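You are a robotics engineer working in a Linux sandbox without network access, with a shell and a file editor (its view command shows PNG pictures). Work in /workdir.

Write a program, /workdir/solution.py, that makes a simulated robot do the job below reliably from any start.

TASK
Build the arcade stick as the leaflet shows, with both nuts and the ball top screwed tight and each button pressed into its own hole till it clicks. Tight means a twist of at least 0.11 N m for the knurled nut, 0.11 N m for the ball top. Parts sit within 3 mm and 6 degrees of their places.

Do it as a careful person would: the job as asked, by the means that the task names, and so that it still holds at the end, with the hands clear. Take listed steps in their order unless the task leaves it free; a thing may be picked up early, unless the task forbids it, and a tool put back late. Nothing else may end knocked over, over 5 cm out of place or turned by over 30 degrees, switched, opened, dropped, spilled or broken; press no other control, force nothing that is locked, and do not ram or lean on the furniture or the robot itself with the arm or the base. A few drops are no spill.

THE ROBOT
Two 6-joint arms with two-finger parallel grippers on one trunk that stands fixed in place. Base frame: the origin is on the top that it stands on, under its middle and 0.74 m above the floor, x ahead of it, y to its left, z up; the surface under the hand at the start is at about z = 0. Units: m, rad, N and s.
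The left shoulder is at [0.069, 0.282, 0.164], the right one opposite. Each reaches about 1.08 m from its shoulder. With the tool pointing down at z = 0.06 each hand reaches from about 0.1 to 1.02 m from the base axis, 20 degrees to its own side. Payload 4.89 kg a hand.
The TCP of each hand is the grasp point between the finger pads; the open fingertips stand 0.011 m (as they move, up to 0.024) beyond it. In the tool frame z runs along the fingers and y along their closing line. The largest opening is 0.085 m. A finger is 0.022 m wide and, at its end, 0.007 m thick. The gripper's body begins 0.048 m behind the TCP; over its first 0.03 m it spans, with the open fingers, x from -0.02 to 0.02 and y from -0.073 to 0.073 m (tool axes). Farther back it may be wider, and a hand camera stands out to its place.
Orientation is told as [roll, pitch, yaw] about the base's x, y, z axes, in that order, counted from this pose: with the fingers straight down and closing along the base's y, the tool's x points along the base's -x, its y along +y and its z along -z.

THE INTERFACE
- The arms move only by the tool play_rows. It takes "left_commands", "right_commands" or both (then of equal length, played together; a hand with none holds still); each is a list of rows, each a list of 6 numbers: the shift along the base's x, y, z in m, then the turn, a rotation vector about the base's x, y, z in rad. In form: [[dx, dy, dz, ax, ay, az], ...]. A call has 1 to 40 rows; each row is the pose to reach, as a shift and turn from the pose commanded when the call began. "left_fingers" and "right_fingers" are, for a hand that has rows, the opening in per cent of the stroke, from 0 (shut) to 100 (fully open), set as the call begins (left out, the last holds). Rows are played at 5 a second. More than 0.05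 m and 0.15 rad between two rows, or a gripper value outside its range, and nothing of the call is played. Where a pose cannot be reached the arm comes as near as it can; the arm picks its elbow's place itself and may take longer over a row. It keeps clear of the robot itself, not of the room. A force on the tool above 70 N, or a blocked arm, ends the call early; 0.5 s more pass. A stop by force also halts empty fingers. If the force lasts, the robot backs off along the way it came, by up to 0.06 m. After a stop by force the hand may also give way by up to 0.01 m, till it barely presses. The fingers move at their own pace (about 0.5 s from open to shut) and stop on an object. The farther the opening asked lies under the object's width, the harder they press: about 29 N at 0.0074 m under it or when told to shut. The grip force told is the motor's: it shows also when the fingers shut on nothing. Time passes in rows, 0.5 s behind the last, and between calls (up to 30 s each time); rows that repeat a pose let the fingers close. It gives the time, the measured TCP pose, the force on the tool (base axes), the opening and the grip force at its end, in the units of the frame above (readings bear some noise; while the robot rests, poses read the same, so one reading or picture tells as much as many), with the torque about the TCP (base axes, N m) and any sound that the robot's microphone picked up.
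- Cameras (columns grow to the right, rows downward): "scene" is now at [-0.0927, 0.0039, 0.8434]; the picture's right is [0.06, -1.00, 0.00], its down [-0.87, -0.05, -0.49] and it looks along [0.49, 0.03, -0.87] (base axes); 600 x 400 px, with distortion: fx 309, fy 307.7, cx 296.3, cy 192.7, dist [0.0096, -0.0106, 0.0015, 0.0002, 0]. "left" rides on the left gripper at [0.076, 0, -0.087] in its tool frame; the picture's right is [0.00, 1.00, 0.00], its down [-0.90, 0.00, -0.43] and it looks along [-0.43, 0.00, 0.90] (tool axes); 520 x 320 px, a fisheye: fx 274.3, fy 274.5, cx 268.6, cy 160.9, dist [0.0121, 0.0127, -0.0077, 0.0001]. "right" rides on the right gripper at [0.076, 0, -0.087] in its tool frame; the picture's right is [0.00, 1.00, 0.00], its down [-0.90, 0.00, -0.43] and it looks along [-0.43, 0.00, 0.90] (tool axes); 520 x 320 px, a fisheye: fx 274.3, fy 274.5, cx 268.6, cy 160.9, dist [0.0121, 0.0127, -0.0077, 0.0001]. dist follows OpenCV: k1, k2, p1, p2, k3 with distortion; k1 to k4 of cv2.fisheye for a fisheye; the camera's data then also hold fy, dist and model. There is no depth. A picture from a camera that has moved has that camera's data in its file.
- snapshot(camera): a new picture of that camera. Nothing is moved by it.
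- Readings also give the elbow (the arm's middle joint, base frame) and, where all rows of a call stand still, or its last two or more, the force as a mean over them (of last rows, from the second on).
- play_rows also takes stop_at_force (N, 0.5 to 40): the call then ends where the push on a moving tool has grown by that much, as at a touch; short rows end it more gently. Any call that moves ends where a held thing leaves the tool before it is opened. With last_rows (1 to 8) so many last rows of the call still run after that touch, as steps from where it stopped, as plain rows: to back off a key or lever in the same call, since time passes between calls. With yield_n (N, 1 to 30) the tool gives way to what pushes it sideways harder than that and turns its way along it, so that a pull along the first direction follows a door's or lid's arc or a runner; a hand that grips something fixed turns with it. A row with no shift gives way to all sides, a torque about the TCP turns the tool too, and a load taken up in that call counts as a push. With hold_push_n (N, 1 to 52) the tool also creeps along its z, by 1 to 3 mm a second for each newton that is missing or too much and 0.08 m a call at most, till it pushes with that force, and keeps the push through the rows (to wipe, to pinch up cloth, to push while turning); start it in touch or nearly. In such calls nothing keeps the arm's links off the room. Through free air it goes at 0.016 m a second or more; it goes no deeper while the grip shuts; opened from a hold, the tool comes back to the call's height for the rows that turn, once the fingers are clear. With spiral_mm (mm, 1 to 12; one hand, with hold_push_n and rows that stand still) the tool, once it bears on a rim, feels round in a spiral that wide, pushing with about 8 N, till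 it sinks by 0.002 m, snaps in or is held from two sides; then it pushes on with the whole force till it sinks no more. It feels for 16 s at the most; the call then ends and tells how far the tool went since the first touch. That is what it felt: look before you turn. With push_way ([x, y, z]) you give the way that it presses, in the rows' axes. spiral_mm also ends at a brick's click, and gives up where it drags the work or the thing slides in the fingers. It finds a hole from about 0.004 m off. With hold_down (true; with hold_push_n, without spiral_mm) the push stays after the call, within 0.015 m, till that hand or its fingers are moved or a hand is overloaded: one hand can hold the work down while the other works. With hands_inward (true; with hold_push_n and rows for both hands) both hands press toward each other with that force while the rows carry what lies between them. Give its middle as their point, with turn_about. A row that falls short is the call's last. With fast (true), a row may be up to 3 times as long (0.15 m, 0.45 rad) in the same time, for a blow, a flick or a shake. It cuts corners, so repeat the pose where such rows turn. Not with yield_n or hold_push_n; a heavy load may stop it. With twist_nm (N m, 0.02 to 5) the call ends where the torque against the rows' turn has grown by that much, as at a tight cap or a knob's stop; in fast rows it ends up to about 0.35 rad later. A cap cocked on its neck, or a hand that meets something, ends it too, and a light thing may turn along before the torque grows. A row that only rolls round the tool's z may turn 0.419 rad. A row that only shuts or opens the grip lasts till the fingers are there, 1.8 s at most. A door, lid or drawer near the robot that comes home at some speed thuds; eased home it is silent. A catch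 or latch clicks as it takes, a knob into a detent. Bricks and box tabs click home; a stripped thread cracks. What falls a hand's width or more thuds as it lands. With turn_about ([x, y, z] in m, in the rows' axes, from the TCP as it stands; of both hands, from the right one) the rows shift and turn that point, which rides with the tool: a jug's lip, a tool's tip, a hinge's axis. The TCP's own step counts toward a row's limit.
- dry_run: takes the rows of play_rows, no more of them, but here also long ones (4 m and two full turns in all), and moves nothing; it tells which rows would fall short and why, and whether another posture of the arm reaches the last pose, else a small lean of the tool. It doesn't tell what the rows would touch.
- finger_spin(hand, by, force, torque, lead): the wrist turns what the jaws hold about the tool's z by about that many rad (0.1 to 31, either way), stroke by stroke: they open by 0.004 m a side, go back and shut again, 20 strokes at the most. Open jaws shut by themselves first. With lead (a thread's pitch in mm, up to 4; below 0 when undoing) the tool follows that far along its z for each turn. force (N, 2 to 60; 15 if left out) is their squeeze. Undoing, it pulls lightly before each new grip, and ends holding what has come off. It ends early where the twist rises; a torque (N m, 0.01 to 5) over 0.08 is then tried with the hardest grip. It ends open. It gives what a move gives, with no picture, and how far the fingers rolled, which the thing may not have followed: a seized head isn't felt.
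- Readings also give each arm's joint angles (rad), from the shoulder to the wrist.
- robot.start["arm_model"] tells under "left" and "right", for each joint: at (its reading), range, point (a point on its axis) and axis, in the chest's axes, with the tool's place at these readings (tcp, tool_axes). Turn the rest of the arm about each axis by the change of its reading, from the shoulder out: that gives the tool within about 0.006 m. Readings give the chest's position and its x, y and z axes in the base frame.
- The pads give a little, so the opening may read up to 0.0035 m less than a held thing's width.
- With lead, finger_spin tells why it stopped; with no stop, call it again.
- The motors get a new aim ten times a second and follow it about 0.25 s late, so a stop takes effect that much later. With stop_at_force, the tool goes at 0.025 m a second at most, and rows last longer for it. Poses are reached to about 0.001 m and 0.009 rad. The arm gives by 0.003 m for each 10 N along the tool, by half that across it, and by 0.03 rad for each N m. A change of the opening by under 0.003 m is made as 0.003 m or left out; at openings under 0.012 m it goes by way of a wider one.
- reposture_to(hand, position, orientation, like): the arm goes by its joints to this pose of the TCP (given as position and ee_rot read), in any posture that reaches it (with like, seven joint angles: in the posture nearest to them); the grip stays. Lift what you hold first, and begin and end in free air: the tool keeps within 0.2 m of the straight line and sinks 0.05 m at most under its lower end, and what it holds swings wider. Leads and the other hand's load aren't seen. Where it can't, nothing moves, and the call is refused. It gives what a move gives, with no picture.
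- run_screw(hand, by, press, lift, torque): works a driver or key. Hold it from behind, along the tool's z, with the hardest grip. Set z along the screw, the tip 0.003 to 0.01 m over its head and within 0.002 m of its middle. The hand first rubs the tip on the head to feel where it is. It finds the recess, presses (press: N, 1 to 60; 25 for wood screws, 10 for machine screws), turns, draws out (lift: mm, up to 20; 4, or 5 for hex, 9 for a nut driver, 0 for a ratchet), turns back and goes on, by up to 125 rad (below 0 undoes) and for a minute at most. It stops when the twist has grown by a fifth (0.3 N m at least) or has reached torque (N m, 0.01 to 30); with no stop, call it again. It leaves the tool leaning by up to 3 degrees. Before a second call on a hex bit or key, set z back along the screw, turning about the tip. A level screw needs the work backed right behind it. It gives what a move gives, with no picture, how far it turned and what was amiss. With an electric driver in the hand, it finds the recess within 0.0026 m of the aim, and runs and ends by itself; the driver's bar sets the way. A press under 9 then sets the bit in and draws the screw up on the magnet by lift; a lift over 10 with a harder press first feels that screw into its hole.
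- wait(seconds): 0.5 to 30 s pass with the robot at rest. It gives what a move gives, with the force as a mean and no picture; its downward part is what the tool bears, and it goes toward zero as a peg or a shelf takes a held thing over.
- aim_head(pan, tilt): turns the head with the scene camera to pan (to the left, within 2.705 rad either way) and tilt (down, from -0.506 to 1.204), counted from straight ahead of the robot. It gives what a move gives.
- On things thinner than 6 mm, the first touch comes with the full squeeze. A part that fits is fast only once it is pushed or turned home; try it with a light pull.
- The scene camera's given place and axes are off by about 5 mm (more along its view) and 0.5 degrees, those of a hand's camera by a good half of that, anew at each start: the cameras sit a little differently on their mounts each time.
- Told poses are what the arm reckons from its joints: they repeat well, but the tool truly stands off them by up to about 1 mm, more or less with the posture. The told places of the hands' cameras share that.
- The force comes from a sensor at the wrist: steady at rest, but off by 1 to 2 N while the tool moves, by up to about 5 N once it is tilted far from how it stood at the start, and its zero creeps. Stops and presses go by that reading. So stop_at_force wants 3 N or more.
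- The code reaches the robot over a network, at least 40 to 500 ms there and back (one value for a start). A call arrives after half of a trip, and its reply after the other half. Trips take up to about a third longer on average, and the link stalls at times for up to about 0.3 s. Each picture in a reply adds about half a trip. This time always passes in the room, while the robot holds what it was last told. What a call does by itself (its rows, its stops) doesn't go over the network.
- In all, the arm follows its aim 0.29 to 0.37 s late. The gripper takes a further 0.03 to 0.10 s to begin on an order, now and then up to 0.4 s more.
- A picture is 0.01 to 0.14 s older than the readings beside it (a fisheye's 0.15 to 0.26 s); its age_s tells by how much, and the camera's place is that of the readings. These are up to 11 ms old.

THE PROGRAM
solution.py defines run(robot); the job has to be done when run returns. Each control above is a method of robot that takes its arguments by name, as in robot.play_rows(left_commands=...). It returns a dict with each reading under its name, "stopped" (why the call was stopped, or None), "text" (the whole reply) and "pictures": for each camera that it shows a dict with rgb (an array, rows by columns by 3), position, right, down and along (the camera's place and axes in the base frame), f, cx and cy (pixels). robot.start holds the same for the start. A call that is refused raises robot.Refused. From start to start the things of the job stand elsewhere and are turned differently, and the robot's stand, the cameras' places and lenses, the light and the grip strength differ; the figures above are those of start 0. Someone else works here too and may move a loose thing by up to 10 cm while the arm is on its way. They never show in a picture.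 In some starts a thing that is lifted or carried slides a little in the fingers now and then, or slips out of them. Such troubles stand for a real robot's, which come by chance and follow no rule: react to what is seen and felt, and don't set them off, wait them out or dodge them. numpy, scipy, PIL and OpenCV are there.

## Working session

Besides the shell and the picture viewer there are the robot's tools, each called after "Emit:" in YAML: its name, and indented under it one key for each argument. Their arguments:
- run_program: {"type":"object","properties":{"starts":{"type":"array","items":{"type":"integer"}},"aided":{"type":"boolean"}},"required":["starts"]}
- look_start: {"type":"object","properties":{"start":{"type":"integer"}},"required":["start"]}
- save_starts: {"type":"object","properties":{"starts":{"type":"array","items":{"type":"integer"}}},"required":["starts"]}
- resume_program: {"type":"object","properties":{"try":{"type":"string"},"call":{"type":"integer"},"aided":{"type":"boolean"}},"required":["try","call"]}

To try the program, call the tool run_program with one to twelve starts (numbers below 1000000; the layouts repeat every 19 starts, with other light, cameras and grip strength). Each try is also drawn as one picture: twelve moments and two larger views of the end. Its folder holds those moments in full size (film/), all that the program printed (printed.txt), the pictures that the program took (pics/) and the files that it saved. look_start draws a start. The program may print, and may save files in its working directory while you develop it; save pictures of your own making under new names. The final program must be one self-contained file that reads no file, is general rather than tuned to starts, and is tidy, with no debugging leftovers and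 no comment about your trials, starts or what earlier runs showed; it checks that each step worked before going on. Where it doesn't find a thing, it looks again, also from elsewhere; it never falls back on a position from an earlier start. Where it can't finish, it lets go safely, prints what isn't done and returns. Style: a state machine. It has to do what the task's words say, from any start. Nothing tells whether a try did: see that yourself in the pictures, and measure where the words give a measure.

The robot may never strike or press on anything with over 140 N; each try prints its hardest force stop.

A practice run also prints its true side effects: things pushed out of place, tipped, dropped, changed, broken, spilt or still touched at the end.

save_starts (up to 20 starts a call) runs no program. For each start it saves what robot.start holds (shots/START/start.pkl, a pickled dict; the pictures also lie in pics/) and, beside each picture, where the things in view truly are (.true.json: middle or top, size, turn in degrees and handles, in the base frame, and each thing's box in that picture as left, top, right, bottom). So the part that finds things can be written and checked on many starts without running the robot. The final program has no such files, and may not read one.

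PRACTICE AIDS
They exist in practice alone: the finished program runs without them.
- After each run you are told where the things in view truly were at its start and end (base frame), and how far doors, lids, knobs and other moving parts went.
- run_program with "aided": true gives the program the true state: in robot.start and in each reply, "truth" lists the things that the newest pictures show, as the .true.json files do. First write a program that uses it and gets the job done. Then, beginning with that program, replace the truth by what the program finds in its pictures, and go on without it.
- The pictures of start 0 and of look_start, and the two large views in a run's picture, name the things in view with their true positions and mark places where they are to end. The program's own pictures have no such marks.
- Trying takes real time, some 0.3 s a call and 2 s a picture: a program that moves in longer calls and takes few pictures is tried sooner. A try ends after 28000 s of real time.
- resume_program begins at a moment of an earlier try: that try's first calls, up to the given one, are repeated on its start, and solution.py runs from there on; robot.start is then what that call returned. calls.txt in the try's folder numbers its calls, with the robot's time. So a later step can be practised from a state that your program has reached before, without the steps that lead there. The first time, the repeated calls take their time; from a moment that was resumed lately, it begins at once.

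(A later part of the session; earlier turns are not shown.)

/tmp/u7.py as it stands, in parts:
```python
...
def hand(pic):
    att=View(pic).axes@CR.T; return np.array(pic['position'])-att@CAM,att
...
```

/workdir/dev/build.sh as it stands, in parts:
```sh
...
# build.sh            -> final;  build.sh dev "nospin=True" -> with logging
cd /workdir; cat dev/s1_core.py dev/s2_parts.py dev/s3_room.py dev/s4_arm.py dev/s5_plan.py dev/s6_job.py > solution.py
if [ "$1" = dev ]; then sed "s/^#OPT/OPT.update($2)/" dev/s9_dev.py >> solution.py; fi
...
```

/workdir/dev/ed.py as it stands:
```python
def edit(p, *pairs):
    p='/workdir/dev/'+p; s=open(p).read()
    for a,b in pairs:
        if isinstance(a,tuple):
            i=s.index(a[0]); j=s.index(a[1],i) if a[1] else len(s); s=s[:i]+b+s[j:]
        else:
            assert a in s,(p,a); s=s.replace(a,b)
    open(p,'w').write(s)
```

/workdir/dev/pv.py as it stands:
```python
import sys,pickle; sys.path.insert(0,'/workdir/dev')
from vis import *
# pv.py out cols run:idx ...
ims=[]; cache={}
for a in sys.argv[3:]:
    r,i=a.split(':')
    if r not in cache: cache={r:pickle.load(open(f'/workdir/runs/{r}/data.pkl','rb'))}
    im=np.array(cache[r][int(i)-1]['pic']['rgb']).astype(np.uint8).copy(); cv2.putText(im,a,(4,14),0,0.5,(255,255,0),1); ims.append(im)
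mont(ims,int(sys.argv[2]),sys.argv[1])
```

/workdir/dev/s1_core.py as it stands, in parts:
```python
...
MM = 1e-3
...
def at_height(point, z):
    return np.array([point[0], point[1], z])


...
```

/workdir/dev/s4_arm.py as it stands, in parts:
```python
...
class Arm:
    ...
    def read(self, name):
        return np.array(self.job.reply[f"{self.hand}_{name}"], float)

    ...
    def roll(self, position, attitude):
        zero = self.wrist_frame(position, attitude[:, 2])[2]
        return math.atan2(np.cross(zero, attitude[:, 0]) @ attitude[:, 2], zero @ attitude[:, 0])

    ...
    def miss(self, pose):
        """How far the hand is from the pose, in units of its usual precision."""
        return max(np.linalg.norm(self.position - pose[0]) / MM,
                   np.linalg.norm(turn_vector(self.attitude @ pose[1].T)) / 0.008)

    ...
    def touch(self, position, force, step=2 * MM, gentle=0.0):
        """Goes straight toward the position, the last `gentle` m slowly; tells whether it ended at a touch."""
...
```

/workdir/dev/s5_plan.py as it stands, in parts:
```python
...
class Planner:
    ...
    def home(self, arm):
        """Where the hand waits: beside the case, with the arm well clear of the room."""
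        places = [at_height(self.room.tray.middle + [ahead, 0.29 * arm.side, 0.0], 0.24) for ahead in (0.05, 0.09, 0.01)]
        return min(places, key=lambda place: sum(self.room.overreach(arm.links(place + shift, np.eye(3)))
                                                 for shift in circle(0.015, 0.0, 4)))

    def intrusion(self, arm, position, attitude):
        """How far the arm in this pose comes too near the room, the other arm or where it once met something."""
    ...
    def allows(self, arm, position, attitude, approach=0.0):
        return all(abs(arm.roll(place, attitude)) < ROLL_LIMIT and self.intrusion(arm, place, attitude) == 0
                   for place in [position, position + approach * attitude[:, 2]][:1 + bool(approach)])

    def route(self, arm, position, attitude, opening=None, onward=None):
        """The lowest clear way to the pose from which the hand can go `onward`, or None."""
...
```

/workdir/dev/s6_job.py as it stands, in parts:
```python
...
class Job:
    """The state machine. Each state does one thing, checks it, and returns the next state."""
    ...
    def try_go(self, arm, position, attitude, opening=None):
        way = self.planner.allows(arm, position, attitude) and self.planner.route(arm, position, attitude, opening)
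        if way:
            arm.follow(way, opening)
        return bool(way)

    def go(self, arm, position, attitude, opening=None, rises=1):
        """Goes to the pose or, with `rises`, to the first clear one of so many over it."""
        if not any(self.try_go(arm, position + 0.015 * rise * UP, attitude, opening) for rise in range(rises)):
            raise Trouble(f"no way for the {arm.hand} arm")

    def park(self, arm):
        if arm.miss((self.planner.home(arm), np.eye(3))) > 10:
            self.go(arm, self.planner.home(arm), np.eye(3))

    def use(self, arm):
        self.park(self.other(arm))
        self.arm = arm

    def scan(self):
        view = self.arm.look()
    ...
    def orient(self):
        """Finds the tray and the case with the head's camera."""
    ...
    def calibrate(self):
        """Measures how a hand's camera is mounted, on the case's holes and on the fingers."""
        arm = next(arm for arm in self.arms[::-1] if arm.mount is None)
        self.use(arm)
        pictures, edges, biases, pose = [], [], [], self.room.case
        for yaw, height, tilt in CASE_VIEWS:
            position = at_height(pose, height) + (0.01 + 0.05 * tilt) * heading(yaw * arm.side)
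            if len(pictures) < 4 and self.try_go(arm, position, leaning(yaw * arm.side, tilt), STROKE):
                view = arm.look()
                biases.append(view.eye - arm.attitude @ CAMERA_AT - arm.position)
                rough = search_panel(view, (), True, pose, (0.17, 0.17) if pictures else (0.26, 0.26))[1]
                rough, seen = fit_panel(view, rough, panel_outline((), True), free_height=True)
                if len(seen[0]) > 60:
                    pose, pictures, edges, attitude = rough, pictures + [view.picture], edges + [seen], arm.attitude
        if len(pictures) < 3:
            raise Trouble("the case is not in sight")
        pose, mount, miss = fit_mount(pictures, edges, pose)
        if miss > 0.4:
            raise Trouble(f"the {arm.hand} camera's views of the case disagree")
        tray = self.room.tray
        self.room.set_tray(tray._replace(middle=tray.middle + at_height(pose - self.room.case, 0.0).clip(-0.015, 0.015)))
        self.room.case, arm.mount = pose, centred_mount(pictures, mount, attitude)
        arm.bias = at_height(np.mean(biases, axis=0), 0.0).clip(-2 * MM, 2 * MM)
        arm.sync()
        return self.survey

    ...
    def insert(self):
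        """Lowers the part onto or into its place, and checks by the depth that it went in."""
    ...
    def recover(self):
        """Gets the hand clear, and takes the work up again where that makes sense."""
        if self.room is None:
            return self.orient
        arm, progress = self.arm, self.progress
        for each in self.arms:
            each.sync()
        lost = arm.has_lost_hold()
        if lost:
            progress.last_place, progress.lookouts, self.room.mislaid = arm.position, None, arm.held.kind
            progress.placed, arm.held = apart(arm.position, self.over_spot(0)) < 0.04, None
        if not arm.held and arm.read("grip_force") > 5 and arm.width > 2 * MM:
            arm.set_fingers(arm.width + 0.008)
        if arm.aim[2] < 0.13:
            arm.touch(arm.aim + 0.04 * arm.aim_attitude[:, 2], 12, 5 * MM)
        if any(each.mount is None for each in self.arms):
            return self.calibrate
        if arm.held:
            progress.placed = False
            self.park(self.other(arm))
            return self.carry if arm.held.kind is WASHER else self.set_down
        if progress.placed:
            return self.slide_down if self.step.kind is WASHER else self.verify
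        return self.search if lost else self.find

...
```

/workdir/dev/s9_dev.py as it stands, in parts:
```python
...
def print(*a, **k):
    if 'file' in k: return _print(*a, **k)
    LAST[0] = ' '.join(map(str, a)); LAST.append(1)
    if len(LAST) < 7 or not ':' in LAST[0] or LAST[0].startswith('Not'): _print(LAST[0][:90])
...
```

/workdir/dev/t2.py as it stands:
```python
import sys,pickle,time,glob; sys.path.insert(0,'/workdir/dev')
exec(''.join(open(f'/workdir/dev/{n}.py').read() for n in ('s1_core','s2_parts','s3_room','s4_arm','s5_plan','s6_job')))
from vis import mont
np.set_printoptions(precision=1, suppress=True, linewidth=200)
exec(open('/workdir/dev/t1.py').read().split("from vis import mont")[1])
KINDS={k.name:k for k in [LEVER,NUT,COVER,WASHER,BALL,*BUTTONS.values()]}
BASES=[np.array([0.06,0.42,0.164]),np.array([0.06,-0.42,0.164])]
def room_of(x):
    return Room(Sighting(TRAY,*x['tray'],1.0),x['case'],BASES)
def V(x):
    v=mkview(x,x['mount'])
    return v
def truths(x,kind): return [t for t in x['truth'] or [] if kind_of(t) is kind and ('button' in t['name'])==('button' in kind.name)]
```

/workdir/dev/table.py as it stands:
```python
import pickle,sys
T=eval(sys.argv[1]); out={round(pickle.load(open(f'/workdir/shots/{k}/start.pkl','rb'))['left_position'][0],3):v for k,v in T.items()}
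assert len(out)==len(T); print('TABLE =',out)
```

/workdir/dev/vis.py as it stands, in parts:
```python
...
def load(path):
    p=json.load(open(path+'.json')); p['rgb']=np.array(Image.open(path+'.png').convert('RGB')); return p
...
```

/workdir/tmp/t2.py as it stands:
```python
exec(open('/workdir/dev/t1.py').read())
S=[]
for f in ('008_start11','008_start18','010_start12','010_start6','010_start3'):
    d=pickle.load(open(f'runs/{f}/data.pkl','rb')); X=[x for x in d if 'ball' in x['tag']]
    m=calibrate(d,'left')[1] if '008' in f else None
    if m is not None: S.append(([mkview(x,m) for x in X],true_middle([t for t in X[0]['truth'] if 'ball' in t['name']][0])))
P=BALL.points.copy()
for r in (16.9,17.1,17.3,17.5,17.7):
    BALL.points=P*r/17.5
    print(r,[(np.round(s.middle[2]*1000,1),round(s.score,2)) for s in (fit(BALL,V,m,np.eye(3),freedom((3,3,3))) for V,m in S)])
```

Emit:
run_program:
  starts: [19,21,24,26,33,36]

```text
start 19: the program ran to its end; ended at 337 s after 219 calls; force stops 0; side effects: none; picture: runs/021_start19/film.png
truly, at the start (base frame, m): arcade stick case middle [0.363, 0.0, 0.034], turned -91.0 degrees; lever unit middle [0.43, 0.214, 0.041], turned 72.0 degrees; shaft cover middle [0.285, 0.328, 0.02], turned -167.0 degrees; dust washer middle [0.376, 0.3, 0.018], turned -91.0 degrees; knurled nut middle [0.25, 0.185, 0.012], turned -116.0 degrees; knurled nut middle [0.25, 0.257, 0.012], turned -145.0 degrees; ball top middle [0.435, 0.313, 0.021], turned -19.0 degrees; small start button middle [0.489, 0.035, 0.019], turned -68.0 degrees; green arcade button middle [0.464, -0.312, 0.019], turned 59.0 degrees; yellow arcade button middle [0.36, -0.185, 0.019], turned -91.0 degrees; red arcade button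 middle [0.249, -0.235, 0.019], turned 115.0 degrees; white arcade button middle [0.241, -0.301, 0.019], turned 163.0 degrees; blue arcade button middle [0.285, -0.184, 0.019], turned -91.0 degrees; orange arcade button middle [0.39, -0.31, 0.019], turned 143.0 degrees; arcade stick leaflet middle [0.625, 0.0, 0.133], turned -90.0 degrees; microfibre cloth middle [0.453, 0.472, 0.019], its own corners [[0.443, 0.539, 0.001], [0.343, 0.473, 0.01], [0.379, 0.451, 0.049], [0.596, 0.472, 0.001]], 28% lying open
truly, at the end (base frame, m): arcade stick case middle [0.363, 0.0, 0.034], turned -91.0 degrees; lever unit middle [0.355, 0.062, 0.059], turned 89.0 degrees; shaft cover middle [0.355, 0.061, 0.071], turned -179.0 degrees; dust washer middle [0.354, 0.061, 0.057], turned 39.0 degrees; knurled nut middle [0.25, 0.185, 0.012], turned -116.0 degrees; knurled nut middle [0.25, 0.257, 0.012], turned -145.0 degrees; ball top middle [0.435, 0.313, 0.021], turned -19.0 degrees; small start button middle [0.489, 0.035, 0.019], turned -68.0 degrees; green arcade button middle [0.464, -0.312, 0.019], turned 59.0 degrees; yellow arcade button middle [0.36, -0.185, 0.019], turned -91.0 degrees; red arcade button middle [0.249, -0.235, 0.019], turned 115.0 degrees; white arcade button middle [0.241, -0.301, 0.019], turned 163.0 degrees; blue arcade button middle [0.285, -0.184, 0.019], turned -91.0 degrees; orange arcade button middle [0.39, -0.31, 0.019], turned 143.0 degrees; microfibre cloth middle [0.453, 0.472, 0.019], its own corners [[0.443, 0.539, 0.001], [0.343, 0.473, 0.01], [0.379, 0.451, 0.049], [0.596, 0.472, 0.001]], 28% lying open; grey job tray middle [0.363, 0.0, 0.011], turned -91.0 degrees
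rdrop: TEST DROP at [354.8  61.8 136.1]
missing: the dust washer is not in its place
pick: the fingers closed to 34.5 mm on the dust washer
The arcade stick is built.

start 21: the program ran to its end; ended at 5 s after 2 calls; force stops 0; side effects: none; picture: runs/021_start21/film.png
truly, at the start (base frame, m): arcade stick case middle [0.32, 0.0, 0.034], turned -90.0 degrees; lever unit middle [0.367, 0.175, 0.041], turned 92.0 degrees; shaft cover middle [0.187, 0.243, 0.02], turned 69.0 degrees; dust washer middle [0.33, 0.3, 0.018], turned -90.0 degrees; knurled nut middle [0.218, 0.192, 0.012], turned 23.0 degrees; knurled nut middle [0.27, 0.262, 0.012], turned -99.0 degrees; ball top middle [0.445, 0.298, 0.021], turned 146.0 degrees; small start button middle [0.387, -0.19, 0.019], turned -100.0 degrees; green arcade button middle [0.372, -0.303, 0.019], turned -35.0 degrees; yellow arcade button middle [0.32, -0.185, 0.019], turned -90.0 degrees; red arcade button middle [0.189, -0.256, 0.019], turned -124.0 degrees; white arcade button middle [0.245, -0.389, 0.014], turned 8.0 degrees; blue arcade button middle [0.224, -0.188, 0.019], turned 57.0 degrees; orange arcade button middle [0.444, -0.325, 0.019], turned 63.0 degrees; arcade stick leaflet middle [0.575, 0.0, 0.133], turned -90.0 degrees; microfibre cloth middle [0.403, 0.472, 0.019], its own corners [[0.393, 0.539, 0.001], [0.293, 0.473, 0.01], [0.329, 0.451, 0.049], [0.546, 0.472, 0.001]], 28% lying open
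truly, at the end (base frame, m): arcade stick case middle [0.32, 0.0, 0.034], turned -90.0 degrees; lever unit middle [0.367, 0.175, 0.041], turned 92.0 degrees; shaft cover middle [0.187, 0.243, 0.02], turned 69.0 degrees; dust washer middle [0.33, 0.3, 0.018], turned -90.0 degrees; knurled nut middle [0.218, 0.192, 0.012], turned 23.0 degrees; knurled nut middle [0.27, 0.262, 0.012], turned -99.0 degrees; ball top middle [0.445, 0.298, 0.021], turned 146.0 degrees; small start button middle [0.387, -0.19, 0.019], turned -100.0 degrees; green arcade button middle [0.372, -0.303, 0.019], turned -35.0 degrees; yellow arcade button middle [0.32, -0.185, 0.019], turned -90.0 degrees; red arcade button middle [0.189, -0.256, 0.019], turned -124.0 degrees; white arcade button middle [0.245, -0.389, 0.014], turned 8.0 degrees; blue arcade button middle [0.224, -0.188, 0.019], turned 57.0 degrees; orange arcade button middle [0.444, -0.325, 0.019], turned 63.0 degrees; grey job tray middle [0.32, 0.0, 0.011], turned -90.0 degrees; arcade stick leaflet middle [0.575, 0.0, 0.133], turned -90.0 degrees
calibrate: no way for the left arm
calibrate: no way for the left arm
calibrate: no way for the left arm
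calibrate: no way for the left arm
calibrate: no way for the left arm
Not done: lever unit, knurled nut, knurled nut, shaft cover, dust washer, ball top, red bu

start 24: the program ran to its end; ended at 379 s after 196 calls; force stops 0; side effects: none; picture: runs/021_start24/film.png
truly, at the start (base frame, m): arcade stick case middle [0.37, -0.05, 0.034], turned -90.0 degrees; lever unit middle [0.42, 0.15, 0.041], turned -90.0 degrees; shaft cover middle [0.273, 0.291, 0.02], turned -169.0 degrees; dust washer middle [0.38, 0.25, 0.018], turned -90.0 degrees; knurled nut middle [0.237, 0.165, 0.012], turned -48.0 degrees; knurled nut middle [0.252, 0.253, 0.012], turned -93.0 degrees; ball top middle [0.568, 0.3, 0.017], turned 46.0 degrees; small start button middle [0.418, -0.237, 0.019], turned -172.0 degrees; green arcade button middle [0.491, -0.315, 0.019], turned 51.0 degrees; yellow arcade button middle [0.37, -0.235, 0.019], turned -90.0 degrees; red arcade button middle [0.285, -0.312, 0.019], turned 87.0 degrees; white arcade button middle [0.302, -0.459, 0.014], turned 39.0 degrees; blue arcade button middle [0.157, -0.245, 0.014], turned -114.0 degrees; orange arcade button middle [0.412, -0.386, 0.019], turned -32.0 degrees; microfibre cloth middle [0.453, 0.422, 0.019], its own corners [[0.443, 0.489, 0.001], [0.343, 0.423, 0.01], [0.379, 0.402, 0.049], [0.596, 0.422, 0.001]], 28% lying open; arcade stick leaflet middle [0.625, -0.05, 0.133], turned -90.0 degrees
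truly, at the end (base frame, m): arcade stick case middle [0.37, -0.05, 0.034], turned -90.0 degrees; lever unit middle [0.361, 0.012, 0.059], turned -90.0 degrees; shaft cover middle [0.361, 0.012, 0.071], turned -176.0 degrees; dust washer middle [0.361, 0.012, 0.057], turned -130.0 degrees; knurled nut middle [0.237, 0.165, 0.012], turned -48.0 degrees; knurled nut middle [0.252, 0.253, 0.012], turned -93.0 degrees; ball top middle [0.568, 0.3, 0.017], turned 46.0 degrees; small start button middle [0.418, -0.237, 0.019], turned -172.0 degrees; green arcade button middle [0.491, -0.315, 0.019], turned 51.0 degrees; yellow arcade button middle [0.37, -0.235, 0.019], turned -90.0 degrees; red arcade button middle [0.285, -0.312, 0.019], turned 87.0 degrees; white arcade button middle [0.302, -0.459, 0.014], turned 39.0 degrees; blue arcade button middle [0.157, -0.245, 0.014], turned -114.0 degrees; orange arcade button middle [0.412, -0.386, 0.019], turned -32.0 degrees; microfibre cloth middle [0.453, 0.422, 0.019], its own corners [[0.443, 0.489, 0.001], [0.343, 0.423, 0.01], [0.379, 0.402, 0.049], [0.596, 0.422, 0.001]], 28% lying open; grey job tray middle [0.37, -0.05, 0.011], turned -90.0 degrees
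rdrop: TEST DROP at [374.1 181.8 100.7]
The arcade stick is built.

start 26: the program ran to its end; ended at 517 s after 379 calls; force stops 0; side effects: none; picture: runs/021_start26/film.png
truly, at the start (base frame, m): arcade stick case middle [0.37, 0.0, 0.034], turned -90.0 degrees; lever unit middle [0.469, 0.218, 0.041], turned 176.0 degrees; shaft cover middle [0.262, 0.296, 0.02], turned 123.0 degrees; dust washer middle [0.38, 0.3, 0.018], turned -90.0 degrees; knurled nut middle [0.164, 0.196, 0.007], turned -105.0 degrees; knurled nut middle [0.309, 0.224, 0.012], turned -76.0 degrees; ball top middle [0.478, 0.341, 0.021], turned 23.0 degrees; small start button middle [0.485, -0.19, 0.019], turned -114.0 degrees; green arcade button middle [0.343, -0.34, 0.019], turned -84.0 degrees; yellow arcade button middle [0.498, -0.099, 0.019], turned 0.0 degrees; red arcade button middle [0.269, -0.247, 0.019], turned -169.0 degrees; white arcade button middle [0.204, -0.385, 0.014], turned 67.0 degrees; blue arcade button middle [0.295, -0.185, 0.019], turned -90.0 degrees; orange arcade button middle [0.415, -0.282, 0.019], turned -39.0 degrees; arcade stick leaflet middle [0.625, 0.0, 0.133], turned -90.0 degrees; microfibre cloth middle [0.453, 0.472, 0.019], its own corners [[0.443, 0.539, 0.001], [0.343, 0.473, 0.01], [0.379, 0.451, 0.049], [0.596, 0.472, 0.001]], 28% lying open
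truly, at the end (base frame, m): arcade stick case middle [0.37, 0.0, 0.034], turned -90.0 degrees; lever unit middle [0.363, 0.063, 0.059], turned 90.0 degrees; shaft cover middle [0.363, 0.063, 0.071], turned 113.0 degrees; dust washer middle [0.372, 0.104, 0.056], turned -103.0 degrees; knurled nut middle [0.164, 0.196, 0.007], turned -105.0 degrees; knurled nut middle [0.309, 0.224, 0.012], turned -76.0 degrees; ball top middle [0.478, 0.341, 0.021], turned 23.0 degrees; small start button middle [0.485, -0.19, 0.019], turned -114.0 degrees; green arcade button middle [0.343, -0.34, 0.019], turned -84.0 degrees; yellow arcade button middle [0.498, -0.099, 0.019], turned 0.0 degrees; red arcade button middle [0.269, -0.247, 0.019], turned -169.0 degrees; white arcade button middle [0.204, -0.385, 0.014], turned 67.0 degrees; blue arcade button middle [0.295, -0.185, 0.019], turned -90.0 degrees; orange arcade button middle [0.415, -0.282, 0.019], turned -39.0 degrees; microfibre cloth middle [0.453, 0.472, 0.019], its own corners [[0.443, 0.539, 0.001], [0.343, 0.473, 0.01], [0.379, 0.451, 0.049], [0.596, 0.472, 0.001]], 28% lying open; grey job tray middle [0.37, 0.0, 0.011], turned -90.0 degrees
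rdrop: TEST DROP at [362.3  62.4 136.2]
missing: the dust washer is not in its place
pick: the fingers closed to 34.0 mm on the dust washer
pick: the fingers closed to 34.0 mm on the dust washer
pick: the fingers closed to 34.3 mm on the dust washer
Not done: dust washer

start 33: the program ran to its end; ended at 784 s after 617 calls; force stops 0; side effects: none; picture: runs/021_start33/film.png
truly, at the start (base frame, m): arcade stick case middle [0.37, 0.0, 0.034], turned -90.0 degrees; lever unit middle [0.42, 0.2, 0.041], turned -90.0 degrees; shaft cover middle [0.237, 0.284, 0.02], turned 130.0 degrees; dust washer middle [0.38, 0.3, 0.018], turned -90.0 degrees; knurled nut middle [0.3, 0.185, 0.012], turned -90.0 degrees; knurled nut middle [0.226, 0.418, 0.007], turned -10.0 degrees; ball top middle [0.483, 0.359, 0.027], turned 127.0 degrees; small start button middle [0.482, -0.161, 0.019], turned 21.0 degrees; green arcade button middle [0.406, -0.305, 0.019], turned -153.0 degrees; yellow arcade button middle [0.375, -0.202, 0.019], turned -104.0 degrees; red arcade button middle [0.241, -0.245, 0.019], turned -69.0 degrees; white arcade button middle [0.244, -0.426, 0.014], turned 32.0 degrees; blue arcade button middle [0.268, -0.189, 0.019], turned 19.0 degrees; orange arcade button middle [0.494, -0.292, 0.019], turned -171.0 degrees; arcade stick leaflet middle [0.625, 0.0, 0.133], turned -90.0 degrees; microfibre cloth middle [0.453, 0.472, 0.019], its own corners [[0.443, 0.539, 0.001], [0.343, 0.473, 0.01], [0.379, 0.451, 0.049], [0.596, 0.472, 0.001]], 28% lying open
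truly, at the end (base frame, m): arcade stick case middle [0.37, 0.0, 0.034], turned -90.0 degrees; lever unit middle [0.362, 0.063, 0.059], turned -90.0 degrees; shaft cover middle [0.362, 0.063, 0.071], turned 127.0 degrees; dust washer middle [0.383, 0.289, 0.018], turned -72.0 degrees; knurled nut middle [0.3, 0.185, 0.012], turned -90.0 degrees; ball top middle [0.483, 0.359, 0.027], turned 127.0 degrees; small start button middle [0.482, -0.161, 0.019], turned 21.0 degrees; green arcade button middle [0.406, -0.305, 0.019], turned -153.0 degrees; yellow arcade button middle [0.375, -0.202, 0.019], turned -104.0 degrees; red arcade button middle [0.241, -0.245, 0.019], turned -69.0 degrees; white arcade button middle [0.244, -0.426, 0.014], turned 32.0 degrees; blue arcade button middle [0.268, -0.189, 0.019], turned 19.0 degrees; orange arcade button middle [0.494, -0.292, 0.019], turned -171.0 degrees; microfibre cloth middle [0.453, 0.472, 0.019], its own corners [[0.443, 0.539, 0.001], [0.343, 0.473, 0.01], [0.379, 0.451, 0.049], [0.596, 0.472, 0.001]], 28% lying open; grey job tray middle [0.37, 0.0, 0.011], turned -90.0 degrees; arcade stick leaflet middle [0.625, 0.0, 0.133], turned -90.0 degrees
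rdrop: TEST DROP at [379.7 300.5  86.4]
search: the dust washer is nowhere to be seen
search: the dust washer is nowhere to be seen
search: the dust washer is nowhere to be seen
search: the dust washer is nowhere to be seen
Not done: dust washer

start 36: the program ran to its end; ended at 310 s after 177 calls; force stops 0; side effects: none; picture: runs/021_start36/film.png
truly, at the start (base frame, m): arcade stick case middle [0.37, -0.05, 0.034], turned -90.0 degrees; lever unit middle [0.375, 0.155, 0.041], turned -77.0 degrees; shaft cover middle [0.255, 0.169, 0.02], turned -172.0 degrees; dust washer middle [0.38, 0.25, 0.018], turned -90.0 degrees; knurled nut middle [0.199, 0.167, 0.007], turned 39.0 degrees; knurled nut middle [0.235, 0.294, 0.012], turned 159.0 degrees; ball top middle [0.485, 0.248, 0.021], turned -23.0 degrees; small start button middle [0.491, -0.224, 0.019], turned -32.0 degrees; green arcade button middle [0.482, -0.289, 0.019], turned 19.0 degrees; yellow arcade button middle [0.399, -0.233, 0.019], turned 73.0 degrees; red arcade button middle [0.239, -0.282, 0.019], turned -122.0 degrees; white arcade button middle [0.317, -0.375, 0.019], turned 51.0 degrees; blue arcade button middle [0.309, -0.236, 0.019], turned -128.0 degrees; orange arcade button middle [0.383, -0.293, 0.019], turned -118.0 degrees; arcade stick leaflet middle [0.625, -0.05, 0.133], turned -90.0 degrees; microfibre cloth middle [0.453, 0.422, 0.019], its own corners [[0.443, 0.489, 0.001], [0.343, 0.423, 0.01], [0.379, 0.401, 0.049], [0.596, 0.422, 0.001]], 28% lying open
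truly, at the end (base frame, m): arcade stick case middle [0.37, -0.05, 0.034], turned -90.0 degrees; lever unit middle [0.362, 0.012, 0.059], turned -90.0 degrees; shaft cover middle [0.362, 0.012, 0.071], turned -152.0 degrees; dust washer middle [0.362, 0.012, 0.057], turned -133.0 degrees; knurled nut middle [0.199, 0.167, 0.007], turned 39.0 degrees; knurled nut middle [0.235, 0.294, 0.012], turned 159.0 degrees; ball top middle [0.485, 0.248, 0.021], turned -23.0 degrees; small start button middle [0.491, -0.224, 0.019], turned -32.0 degrees; green arcade button middle [0.482, -0.289, 0.019], turned 18.0 degrees; yellow arcade button middle [0.399, -0.233, 0.019], turned 73.0 degrees; red arcade button middle [0.239, -0.282, 0.019], turned -122.0 degrees; white arcade button middle [0.317, -0.375, 0.019], turned 51.0 degrees; blue arcade button middle [0.309, -0.236, 0.019], turned -128.0 degrees; orange arcade button middle [0.383, -0.293, 0.019], turned -118.0 degrees; microfibre cloth middle [0.453, 0.422, 0.019], its own corners [[0.443, 0.489, 0.001], [0.343, 0.423, 0.01], [0.379, 0.401, 0.049], [0.596, 0.422, 0.001]], 28% lying open; grey job tray middle [0.37, -0.05, 0.011], turned -90.0 degrees
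rdrop: TEST DROP at [375.2 181.8 100.8]
The arcade stick is built.
```

Emit:
save_starts:
  starts: [21,40,59,78,97,116,22,23,25,27,28,29,30,31,32,34,35,37,41,42]

```text
shots/21: start.pkl, pics/000_scene.true.json, pics/000_right.true.json, pics/000_left.true.json
shots/40: start.pkl, pics/000_scene.true.json, pics/000_right.true.json, pics/000_left.true.json
shots/59: start.pkl, pics/000_scene.true.json, pics/000_right.true.json, pics/000_left.true.json
shots/78: start.pkl, pics/000_scene.true.json, pics/000_right.true.json, pics/000_left.true.json
shots/97: start.pkl, pics/000_scene.true.json, pics/000_right.true.json, pics/000_left.true.json
shots/116: start.pkl, pics/000_scene.true.json, pics/000_right.true.json, pics/000_left.true.json
shots/22: start.pkl, pics/000_scene.true.json, pics/000_right.true.json, pics/000_left.true.json
shots/23: start.pkl, pics/000_scene.true.json, pics/000_right.true.json, pics/000_left.true.json
shots/25: start.pkl, pics/000_scene.true.json, pics/000_right.true.json, pics/000_left.true.json
shots/27: start.pkl, pics/000_scene.true.json, pics/000_right.true.json, pics/000_left.true.json
shots/28: start.pkl, pics/000_scene.true.json, pics/000_right.true.json, pics/000_left.true.json
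shots/29: start.pkl, pics/000_scene.true.json, pics/000_right.true.json, pics/000_left.true.json
shots/30: start.pkl, pics/000_scene.true.json, pics/000_right.true.json, pics/000_left.true.json
shots/31: start.pkl, pics/000_scene.true.json, pics/000_right.true.json, pics/000_left.true.json
shots/32: start.pkl, pics/000_scene.true.json, pics/000_right.true.json, pics/000_left.true.json
shots/34: start.pkl, pics/000_scene.true.json, pics/000_right.true.json, pics/000_left.true.json
shots/35: start.pkl, pics/000_scene.true.json, pics/000_right.true.json, pics/000_left.true.json
shots/37: start.pkl, pics/000_scene.true.json, pics/000_right.true.json, pics/000_left.true.json
shots/41: start.pkl, pics/000_scene.true.json, pics/000_right.true.json, pics/000_left.true.json
shots/42: start.pkl, pics/000_scene.true.json, pics/000_right.true.json, pics/000_left.true.json
```

```bash
cd /workdir && cat /tmp/t6.py; cat runs/021_start21/calls.txt | cut -c1-300; ls shots | wc -l
```

```text
exec(open('/workdir/dev/t2.py').read())
import types
def setup(r,i):
    d=pickle.load(open(f'runs/{r}/data.pkl','rb')); x=d[i]
    st=pickle.load(open(f'shots/{int(r.split("start")[1])%19}/start.pkl','rb'))
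    job=types.SimpleNamespace(reply=st)
    arms=[Arm(job,h) for h in HANDS]
    for a in arms: a.can=lambda *a,**k: True
    room=Room(Sighting(TRAY,*x['tray'],1.0),x['case'],[a.shoulder for a in arms]); P=Planner(room,arms)
    for a in arms: a.aim,a.aim_attitude=P.home(a),np.eye(3)
    return d,room,arms,P
if __name__=='__main__':
    d,room,arms,P=setup('013_start18',58)
    s=Sighting(COVER,np.array([.2745,.1433,.0204]),np.eye(3),1.0)
    G=sorted(P.grasps(arms[0],s),key=lambda g:g.cost)
    for g in G[:5]: print(g.cost,g.position/MM,math.degrees(angle_between(g.attitude[:,2],UP)),P.allows(arms[0],g.position,g.attitude,APPROACH))
    print(arms[0].shoulder)
    for z in (0.03,0.05,0.07,0.09,0.11): print(z,P.intrusion(arms[0],at_height(s.middle,z),np.eye(3)))
    for i in (52,53,54): room.notice(V(d[i]),list(KINDS.values())[2:])
    for l in room.loose: print(l.kind.name,l.middle/MM,l.axes[:,2],l.score)
1 2.2 s dry_run
2 5.2 s play_rows
39
```

```bash
cd /workdir && cat dev/t2.py | head -20; cat > /tmp/t7.py <<'EOF'
import pickle,sys,types,glob,json
src=''.join(open(f'/workdir/dev/{n}.py').read() for n in ('s1_core','s2_parts','s3_room','s4_arm','s5_plan','s6_job'))
exec(src)
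np.set_printoptions(precision=3,suppress=True,linewidth=200)
class R:
    class Refused(Exception): pass
for k in sorted(int(p.split('/')[-1]) for p in glob.glob('/workdir/shots/*')):
    st=pickle.load(open(f'/workdir/shots/{k}/start.pkl','rb')); r=R(); r.start=st
    job=Job(r)
    for a in job.arms: a.can=lambda *a,**k: True
    try: job.orient()
    except Exception as e: print(k,'ERR',repr(e)); continue
    P=job.planner; out=[]
    for a in job.arms:
        h=P.home(a); out.append('%s %s roll %.1f intr %.3f home %s allows %d route %d'%(a.hand[0],a.aim,a.roll(a.aim,a.aim_attitude),P.intrusion(a,a.aim,a.aim_attitude),h,P.allows(a,h,np.eye(3)),bool(P.route(a,h,np.eye(3)))))
    print(k,job.room.tray.middle[:2],'%.2f'%job.room.tray.score,' | '.join(out))
EOF
python3 /tmp/t7.py
```

```text
import sys,pickle,time,glob; sys.path.insert(0,'/workdir/dev')
exec(''.join(open(f'/workdir/dev/{n}.py').read() for n in ('s1_core','s2_parts','s3_room','s4_arm','s5_plan','s6_job')))
from vis import mont
np.set_printoptions(precision=1, suppress=True, linewidth=200)
exec(open('/workdir/dev/t1.py').read().split("from vis import mont")[1])
KINDS={k.name:k for k in [LEVER,NUT,COVER,WASHER,BALL,*BUTTONS.values()]}
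BASES=[np.array([0.06,0.42,0.164]),np.array([0.06,-0.42,0.164])]
def room_of(x):
    return Room(Sighting(TRAY,*x['tray'],1.0),x['case'],BASES)
def V(x):
    v=mkview(x,x['mount'])
    return v
def truths(x,kind): return [t for t in x['truth'] or [] if kind_of(t) is kind and ('button' in t['name'])==('button' in kind.name)]
0 [0.351 0.006] 0.97 l [0.554 0.316 0.267] roll -0.1 intr 0.000 home [0.401 0.296 0.24 ] allows 1 route 1 | r [ 0.543 -0.141  0.347] roll -0.3 intr 0.000 home [ 0.401 -0.284  0.24 ] allows 1 route 1
1 [0.371 0.056] 0.79 l [0.603 0.49  0.271] roll -0.4 intr 0.000 home [0.421 0.346 0.24 ] allows 1 route 1 | r [ 0.553 -0.091  0.279] roll -0.4 intr 0.000 home [ 0.421 -0.234  0.24 ] allows 1 route 1
2 [0.317 0.   ] 0.74 l [0.503 0.329 0.373] roll -0.1 intr 0.000 home [0.367 0.29  0.24 ] allows 1 route 1 | r [ 0.524 -0.202  0.289] roll -0.2 intr 0.000 home [ 0.367 -0.29   0.24 ] allows 1 route 1
3 [ 0.353 -0.065] 0.70 l [0.603 0.287 0.305] roll -0.0 intr 0.000 home [0.403 0.225 0.24 ] allows 1 route 1 | r [ 0.524 -0.201  0.362] roll -0.2 intr 0.000 home [ 0.403 -0.355  0.24 ] allows 1 route 1
4 [ 0.376 -0.097] 0.69 l [0.607 0.188 0.319] roll 0.2 intr 0.000 home [0.426 0.193 0.24 ] allows 1 route 1 | r [ 0.606 -0.318  0.362] roll 0.1 intr 0.000 home [ 0.426 -0.387  0.24 ] allows 1 route 1
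5 [ 0.373 -0.061] 0.82 l [0.613 0.188 0.268] roll 0.2 intr 0.000 home [0.423 0.229 0.24 ] allows 1 route 1 | r [ 0.506 -0.243  0.266] roll -0.1 intr 0.000 home [ 0.423 -0.351  0.24 ] allows 1 route 1
6 [ 0.372 -0.038] 0.87 l [0.525 0.199 0.315] roll 0.2 intr 0.000 home [0.422 0.252 0.24 ] allows 1 route 1 | r [ 0.582 -0.158  0.292] roll -0.2 intr 0.000 home [ 0.422 -0.328  0.24 ] allows 1 route 1
7 [ 0.36  -0.004] 0.86 l [0.528 0.39  0.354] roll -0.2 intr 0.000 home [0.41  0.286 0.24 ] allows 1 route 1 | r [ 0.55  -0.112  0.277] roll -0.3 intr 0.000 home [ 0.41  -0.294  0.24 ] allows 1 route 1
8 [ 0.32  -0.045] 0.65 l [0.507 0.24  0.313] roll 0.1 intr 0.000 home [0.37  0.245 0.24 ] allows 1 route 1 | r [ 0.523 -0.203  0.268] roll -0.2 intr 0.000 home [ 0.37  -0.335  0.24 ] allows 1 route 1
9 [ 0.373 -0.092] 0.86 l [0.55  0.109 0.274] roll 0.3 intr 0.000 home [0.423 0.198 0.24 ] allows 1 route 1 | r [ 0.517 -0.314  0.274] roll 0.1 intr 0.000 home [ 0.423 -0.382  0.24 ] allows 1 route 1
10 [ 0.375 -0.058] 0.89 l [0.566 0.27  0.312] roll 0.0 intr 0.000 home [0.425 0.232 0.24 ] allows 1 route 1 | r [ 0.634 -0.228  0.273] roll -0.1 intr 0.000 home [ 0.425 -0.348  0.24 ] allows 1 route 1
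11 [0.373 0.001] 0.80 l [0.502 0.25  0.343] roll 0.1 intr 0.000 home [0.423 0.291 0.24 ] allows 1 route 1 | r [ 0.537 -0.162  0.369] roll -0.2 intr 0.000 home [ 0.423 -0.289  0.24 ] allows 1 route 1
12 [0.368 0.004] 0.93 l [0.559 0.337 0.314] roll -0.1 intr 0.000 home [0.418 0.294 0.24 ] allows 1 route 1 | r [ 0.584 -0.174  0.283] roll -0.2 intr 0.000 home [ 0.418 -0.286  0.24 ] allows 1 route 1
13 [ 0.372 -0.06 ] 0.75 l [0.516 0.219 0.304] roll 0.1 intr 0.000 home [0.422 0.23  0.24 ] allows 1 route 1 | r [ 0.575 -0.262  0.298] roll -0.0 intr 0.000 home [ 0.422 -0.35   0.24 ] allows 1 route 1
14 [0.363 0.001] 0.93 l [0.538 0.363 0.32 ] roll -0.2 intr 0.000 home [0.413 0.291 0.24 ] allows 1 route 1 | r [ 0.536 -0.166  0.289] roll -0.2 intr 0.000 home [ 0.413 -0.289  0.24 ] allows 1 route 1
15 [ 0.382 -0.044] 0.89 l [0.61  0.329 0.317] roll -0.1 intr 0.000 home [0.432 0.246 0.24 ] allows 1 route 1 | r [ 0.525 -0.199  0.302] roll -0.2 intr 0.000 home [ 0.432 -0.334  0.24 ] allows 1 route 1
16 [ 0.373 -0.056] 0.79 l [0.533 0.176 0.303] roll 0.2 intr 0.000 home [0.423 0.234 0.24 ] allows 1 route 1 | r [ 0.529 -0.187  0.328] roll -0.2 intr 0.000 home [ 0.423 -0.346  0.24 ] allows 1 route 1
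17 [ 0.362 -0.044] 0.80 l [0.538 0.158 0.318] roll 0.3 intr 0.000 home [0.412 0.246 0.24 ] allows 1 route 1 | r [ 0.53  -0.184  0.267] roll -0.2 intr 0.000 home [ 0.412 -0.334  0.24 ] allows 1 route 1
18 [ 0.314 -0.09 ] 0.72 l [0.589 0.148 0.27 ] roll 0.2 intr 0.000 home [0.364 0.2   0.24 ] allows 1 route 1 | r [ 0.52  -0.383  0.278] roll 0.2 intr 0.000 home [ 0.364 -0.38   0.24 ] allows 1 route 1
21 [ 0.313 -0.002] 0.85 l [0.635 0.371 0.333] roll -0.1 intr 0.041 home [0.363 0.288 0.24 ] allows 1 route 0 | r [ 0.542 -0.145  0.369] roll -0.3 intr 0.000 home [ 0.363 -0.292  0.24 ] allows 1 route 1
22 [ 0.371 -0.058] 0.82 l [0.591 0.391 0.327] roll -0.2 intr 0.036 home [0.421 0.232 0.24 ] allows 1 route 1 | r [ 0.534 -0.171  0.332] roll -0.2 intr 0.000 home [ 0.421 -0.348  0.24 ] allows 1 route 1
23 [ 0.365 -0.09 ] 0.76 l [0.538 0.16  0.311] roll 0.3 intr 0.000 home [0.415 0.2   0.24 ] allows 1 route 1 | r [ 0.621 -0.305  0.302] roll 0.0 intr 0.000 home [ 0.415 -0.38   0.24 ] allows 1 route 1
25 [ 0.369 -0.042] 0.85 l [0.521 0.206 0.338] roll 0.2 intr 0.000 home [0.419 0.248 0.24 ] allows 1 route 1 | r [ 0.52  -0.21   0.317] roll -0.2 intr 0.000 home [ 0.419 -0.332  0.24 ] allows 1 route 1
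27 [ 0.319 -0.047] 0.77 l [0.535 0.17  0.369] roll 0.2 intr 0.000 home [0.369 0.243 0.24 ] allows 1 route 1 | r [ 0.636 -0.281  0.334] roll -0.0 intr 0.037 home [ 0.369 -0.337  0.24 ] allows 1 route 0
28 [ 0.37  -0.105] 0.61 l [0.538 0.157 0.298] roll 0.3 intr 0.000 home [0.42  0.185 0.24 ] allows 1 route 1 | r [ 0.503 -0.248  0.371] roll -0.1 intr 0.000 home [ 0.42  -0.395  0.24 ] allows 1 route 1
29 [ 0.367 -0.055] 0.77 l [0.567 0.278 0.353] roll 0.0 intr 0.000 home [0.417 0.235 0.24 ] allows 1 route 1 | r [ 0.532 -0.177  0.362] roll -0.2 intr 0.000 home [ 0.417 -0.345  0.24 ] allows 1 route 1
30 [0.366 0.006] 0.94 l [0.497 0.336 0.312] roll -0.1 intr 0.000 home [0.416 0.296 0.24 ] allows 1 route 1 | r [ 0.529 -0.184  0.282] roll -0.2 intr 0.000 home [ 0.416 -0.284  0.24 ] allows 1 route 1
31 [ 0.374 -0.005] 0.90 l [0.572 0.369 0.339] roll -0.2 intr 0.000 home [0.424 0.285 0.24 ] allows 1 route 1 | r [ 0.547 -0.122  0.29 ] roll -0.3 intr 0.000 home [ 0.424 -0.295  0.24 ] allows 1 route 1
32 [ 0.368 -0.045] 0.81 l [0.527 0.193 0.324] roll 0.2 intr 0.000 home [0.418 0.245 0.24 ] allows 1 route 1 | r [ 0.662 -0.33   0.281] roll 0.1 intr 0.014 home [ 0.418 -0.335  0.24 ] allows 1 route 1
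34 [ 0.372 -0.059] 0.94 l [0.515 0.222 0.346] roll 0.1 intr 0.000 home [0.422 0.231 0.24 ] allows 1 route 1 | r [ 0.499 -0.256  0.345] roll -0.1 intr 0.000 home [ 0.422 -0.349  0.24 ] allows 1 route 1
35 [ 0.368 -0.041] 0.83 l [0.526 0.195 0.368] roll 0.2 intr 0.000 home [0.418 0.249 0.24 ] allows 1 route 1 | r [ 0.502 -0.252  0.355] roll -0.1 intr 0.000 home [ 0.418 -0.331  0.24 ] allows 1 route 1
37 [ 0.325 -0.102] 0.76 l [0.533 0.175 0.295] roll 0.2 intr 0.000 home [0.415 0.188 0.24 ] allows 1 route 1 | r [ 0.614 -0.429  0.276] roll 0.3 intr 0.009 home [ 0.375 -0.392  0.24 ] allows 1 route 1
40 [0.307 0.008] 0.93 l [0.503 0.248 0.268] roll 0.1 intr 0.000 home [0.357 0.298 0.24 ] allows 1 route 1 | r [ 0.581 -0.185  0.288] roll -0.2 intr 0.000 home [ 0.357 -0.282  0.24 ] allows 1 route 1
41 [ 0.362 -0.055] 0.71 l [0.619 0.398 0.319] roll -0.2 intr 0.039 home [0.412 0.235 0.24 ] allows 1 route 1 | r [ 0.55  -0.112  0.339] roll -0.3 intr 0.000 home [ 0.412 -0.345  0.24 ] allows 1 route 1
42 [ 0.38  -0.097] 0.73 l [0.538 0.161 0.325] roll 0.2 intr 0.000 home [0.43  0.193 0.24 ] allows 1 route 1 | r [ 0.633 -0.381  0.311] roll 0.2 intr 0.000 home [ 0.43  -0.387  0.24 ] allows 1 route 1
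59 [0.317 0.001] 0.72 l [0.552 0.277 0.307] roll 0.0 intr 0.000 home [0.367 0.291 0.24 ] allows 1 route 1 | r [ 0.525 -0.197  0.365] roll -0.2 intr 0.000 home [ 0.367 -0.289  0.24 ] allows 1 route 1
78 [ 0.328 -0.004] 0.92 l [0.509 0.236 0.278] roll 0.1 intr 0.000 home [0.378 0.286 0.24 ] allows 1 route 1 | r [ 0.541 -0.148  0.285] roll -0.3 intr 0.000 home [ 0.378 -0.294  0.24 ] allows 1 route 1
97 [ 0.317 -0.002] 0.75 l [0.578 0.307 0.277] roll -0.0 intr 0.000 home [0.367 0.288 0.24 ] allows 1 route 1 | r [ 0.551 -0.11   0.294] roll -0.3 intr 0.000 home [ 0.367 -0.292  0.24 ] allows 1 route 1
116 [0.313 0.013] 0.91 l [0.513 0.227 0.321] roll 0.1 intr 0.000 home [0.363 0.303 0.24 ] allows 1 route 1 | r [ 0.529 -0.187  0.282] roll -0.2 intr 0.000 home [ 0.363 -0.277  0.24 ] allows 1 route 1
```

```bash
cd /workdir && python3 - <<'EOF'
import sys; sys.path.insert(0,'dev')
from ed import edit
edit('s6_job.py',
 (('    def park(self, arm):','    def use(self'), '''    def park(self, arm):
        """Takes the hand to where it waits; from a place too tight to plan in, it first feels its way out."""
        home = self.planner.home(arm)
        if arm.miss((home, np.eye(3))) > 10 and not self.try_go(arm, home, np.eye(3)):
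            arm.touch(at_height(arm.aim, max(arm.aim[2], home[2])), 12, 5 * MM)
            arm.touch(arm.aim + at_height(home - arm.aim, 0.0).clip(-0.08, 0.08), 12, 5 * MM)
            self.go(arm, home, np.eye(3))

'''),
 ('''        self.use(arm)
        pictures, edges, biases''', '''        self.use(arm)
        self.park(arm)
        pictures, edges, biases'''),
 ('''        if any(each.mount is None for each in self.arms):
''', '''        if progress.troubles % 5 == 4:
            self.park(arm)
        if any(each.mount is None for each in self.arms):
'''))
EOF
sed -n '/TEST DROP/,$p' runs/021_start33/log.txt | cut -c1-170 | head -8; python3 - <<'EOF'
import pickle
d=pickle.load(open('/workdir/runs/021_start33/data.pkl','rb'))
for i in range(28,40): print(i+1,d[i]['tag'],(d[i]['pos']*1000).round())
EOF
python3 dev/pv.py /tmp/a.png 2 021_start33:31 021_start33:32 021_start33:33 021_start33:34
```

```text
157 t232 p35 c0 carry TROUBLE  TEST DROP at [379.7 300.5  86.4]
176 p41 refuted dust washer [383.5 289.8  18. ] ax [  0   0 100] s0.50
270 t365 p71 c0 search TROUBLE  the dust washer is nowhere to be seen
285 p75 refuted dust washer [382.8 290.   18. ] ax [  0   0 100] s0.50
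385 t503 p107 c0 search TROUBLE  the dust washer is nowhere to be seen
400 p111 refuted dust washer [382.5 289.9  18. ] ax [  0   0 100] s0.52
500 t641 p143 c0 search TROUBLE  the dust washer is nowhere to be seen
515 p147 refuted dust washer [382.8 289.8  18. ] ax [  0   0 100] s0.52
29 find [470. 136. 116.]
30 find [454. 190. 106.]
31 carry [362.  63. 158.]
32 verify [399.  -0. 150.]
33 find [396. 354. 106.]
34 find [414. 256. 106.]
35 find [381. 301.  96.]
36 search [412. 199. 200.]
37 search [342. 258. 200.]
38 search [472. 139. 200.]
39 find [440. 294. 107.]
40 find [353. 243. 106.]
```

```bash
cd /workdir && python3 dev/pv.py /tmp/a.png 2 021_start33:39 021_start33:40 021_start33:41 021_start33:36
```

```text
(no output)
```

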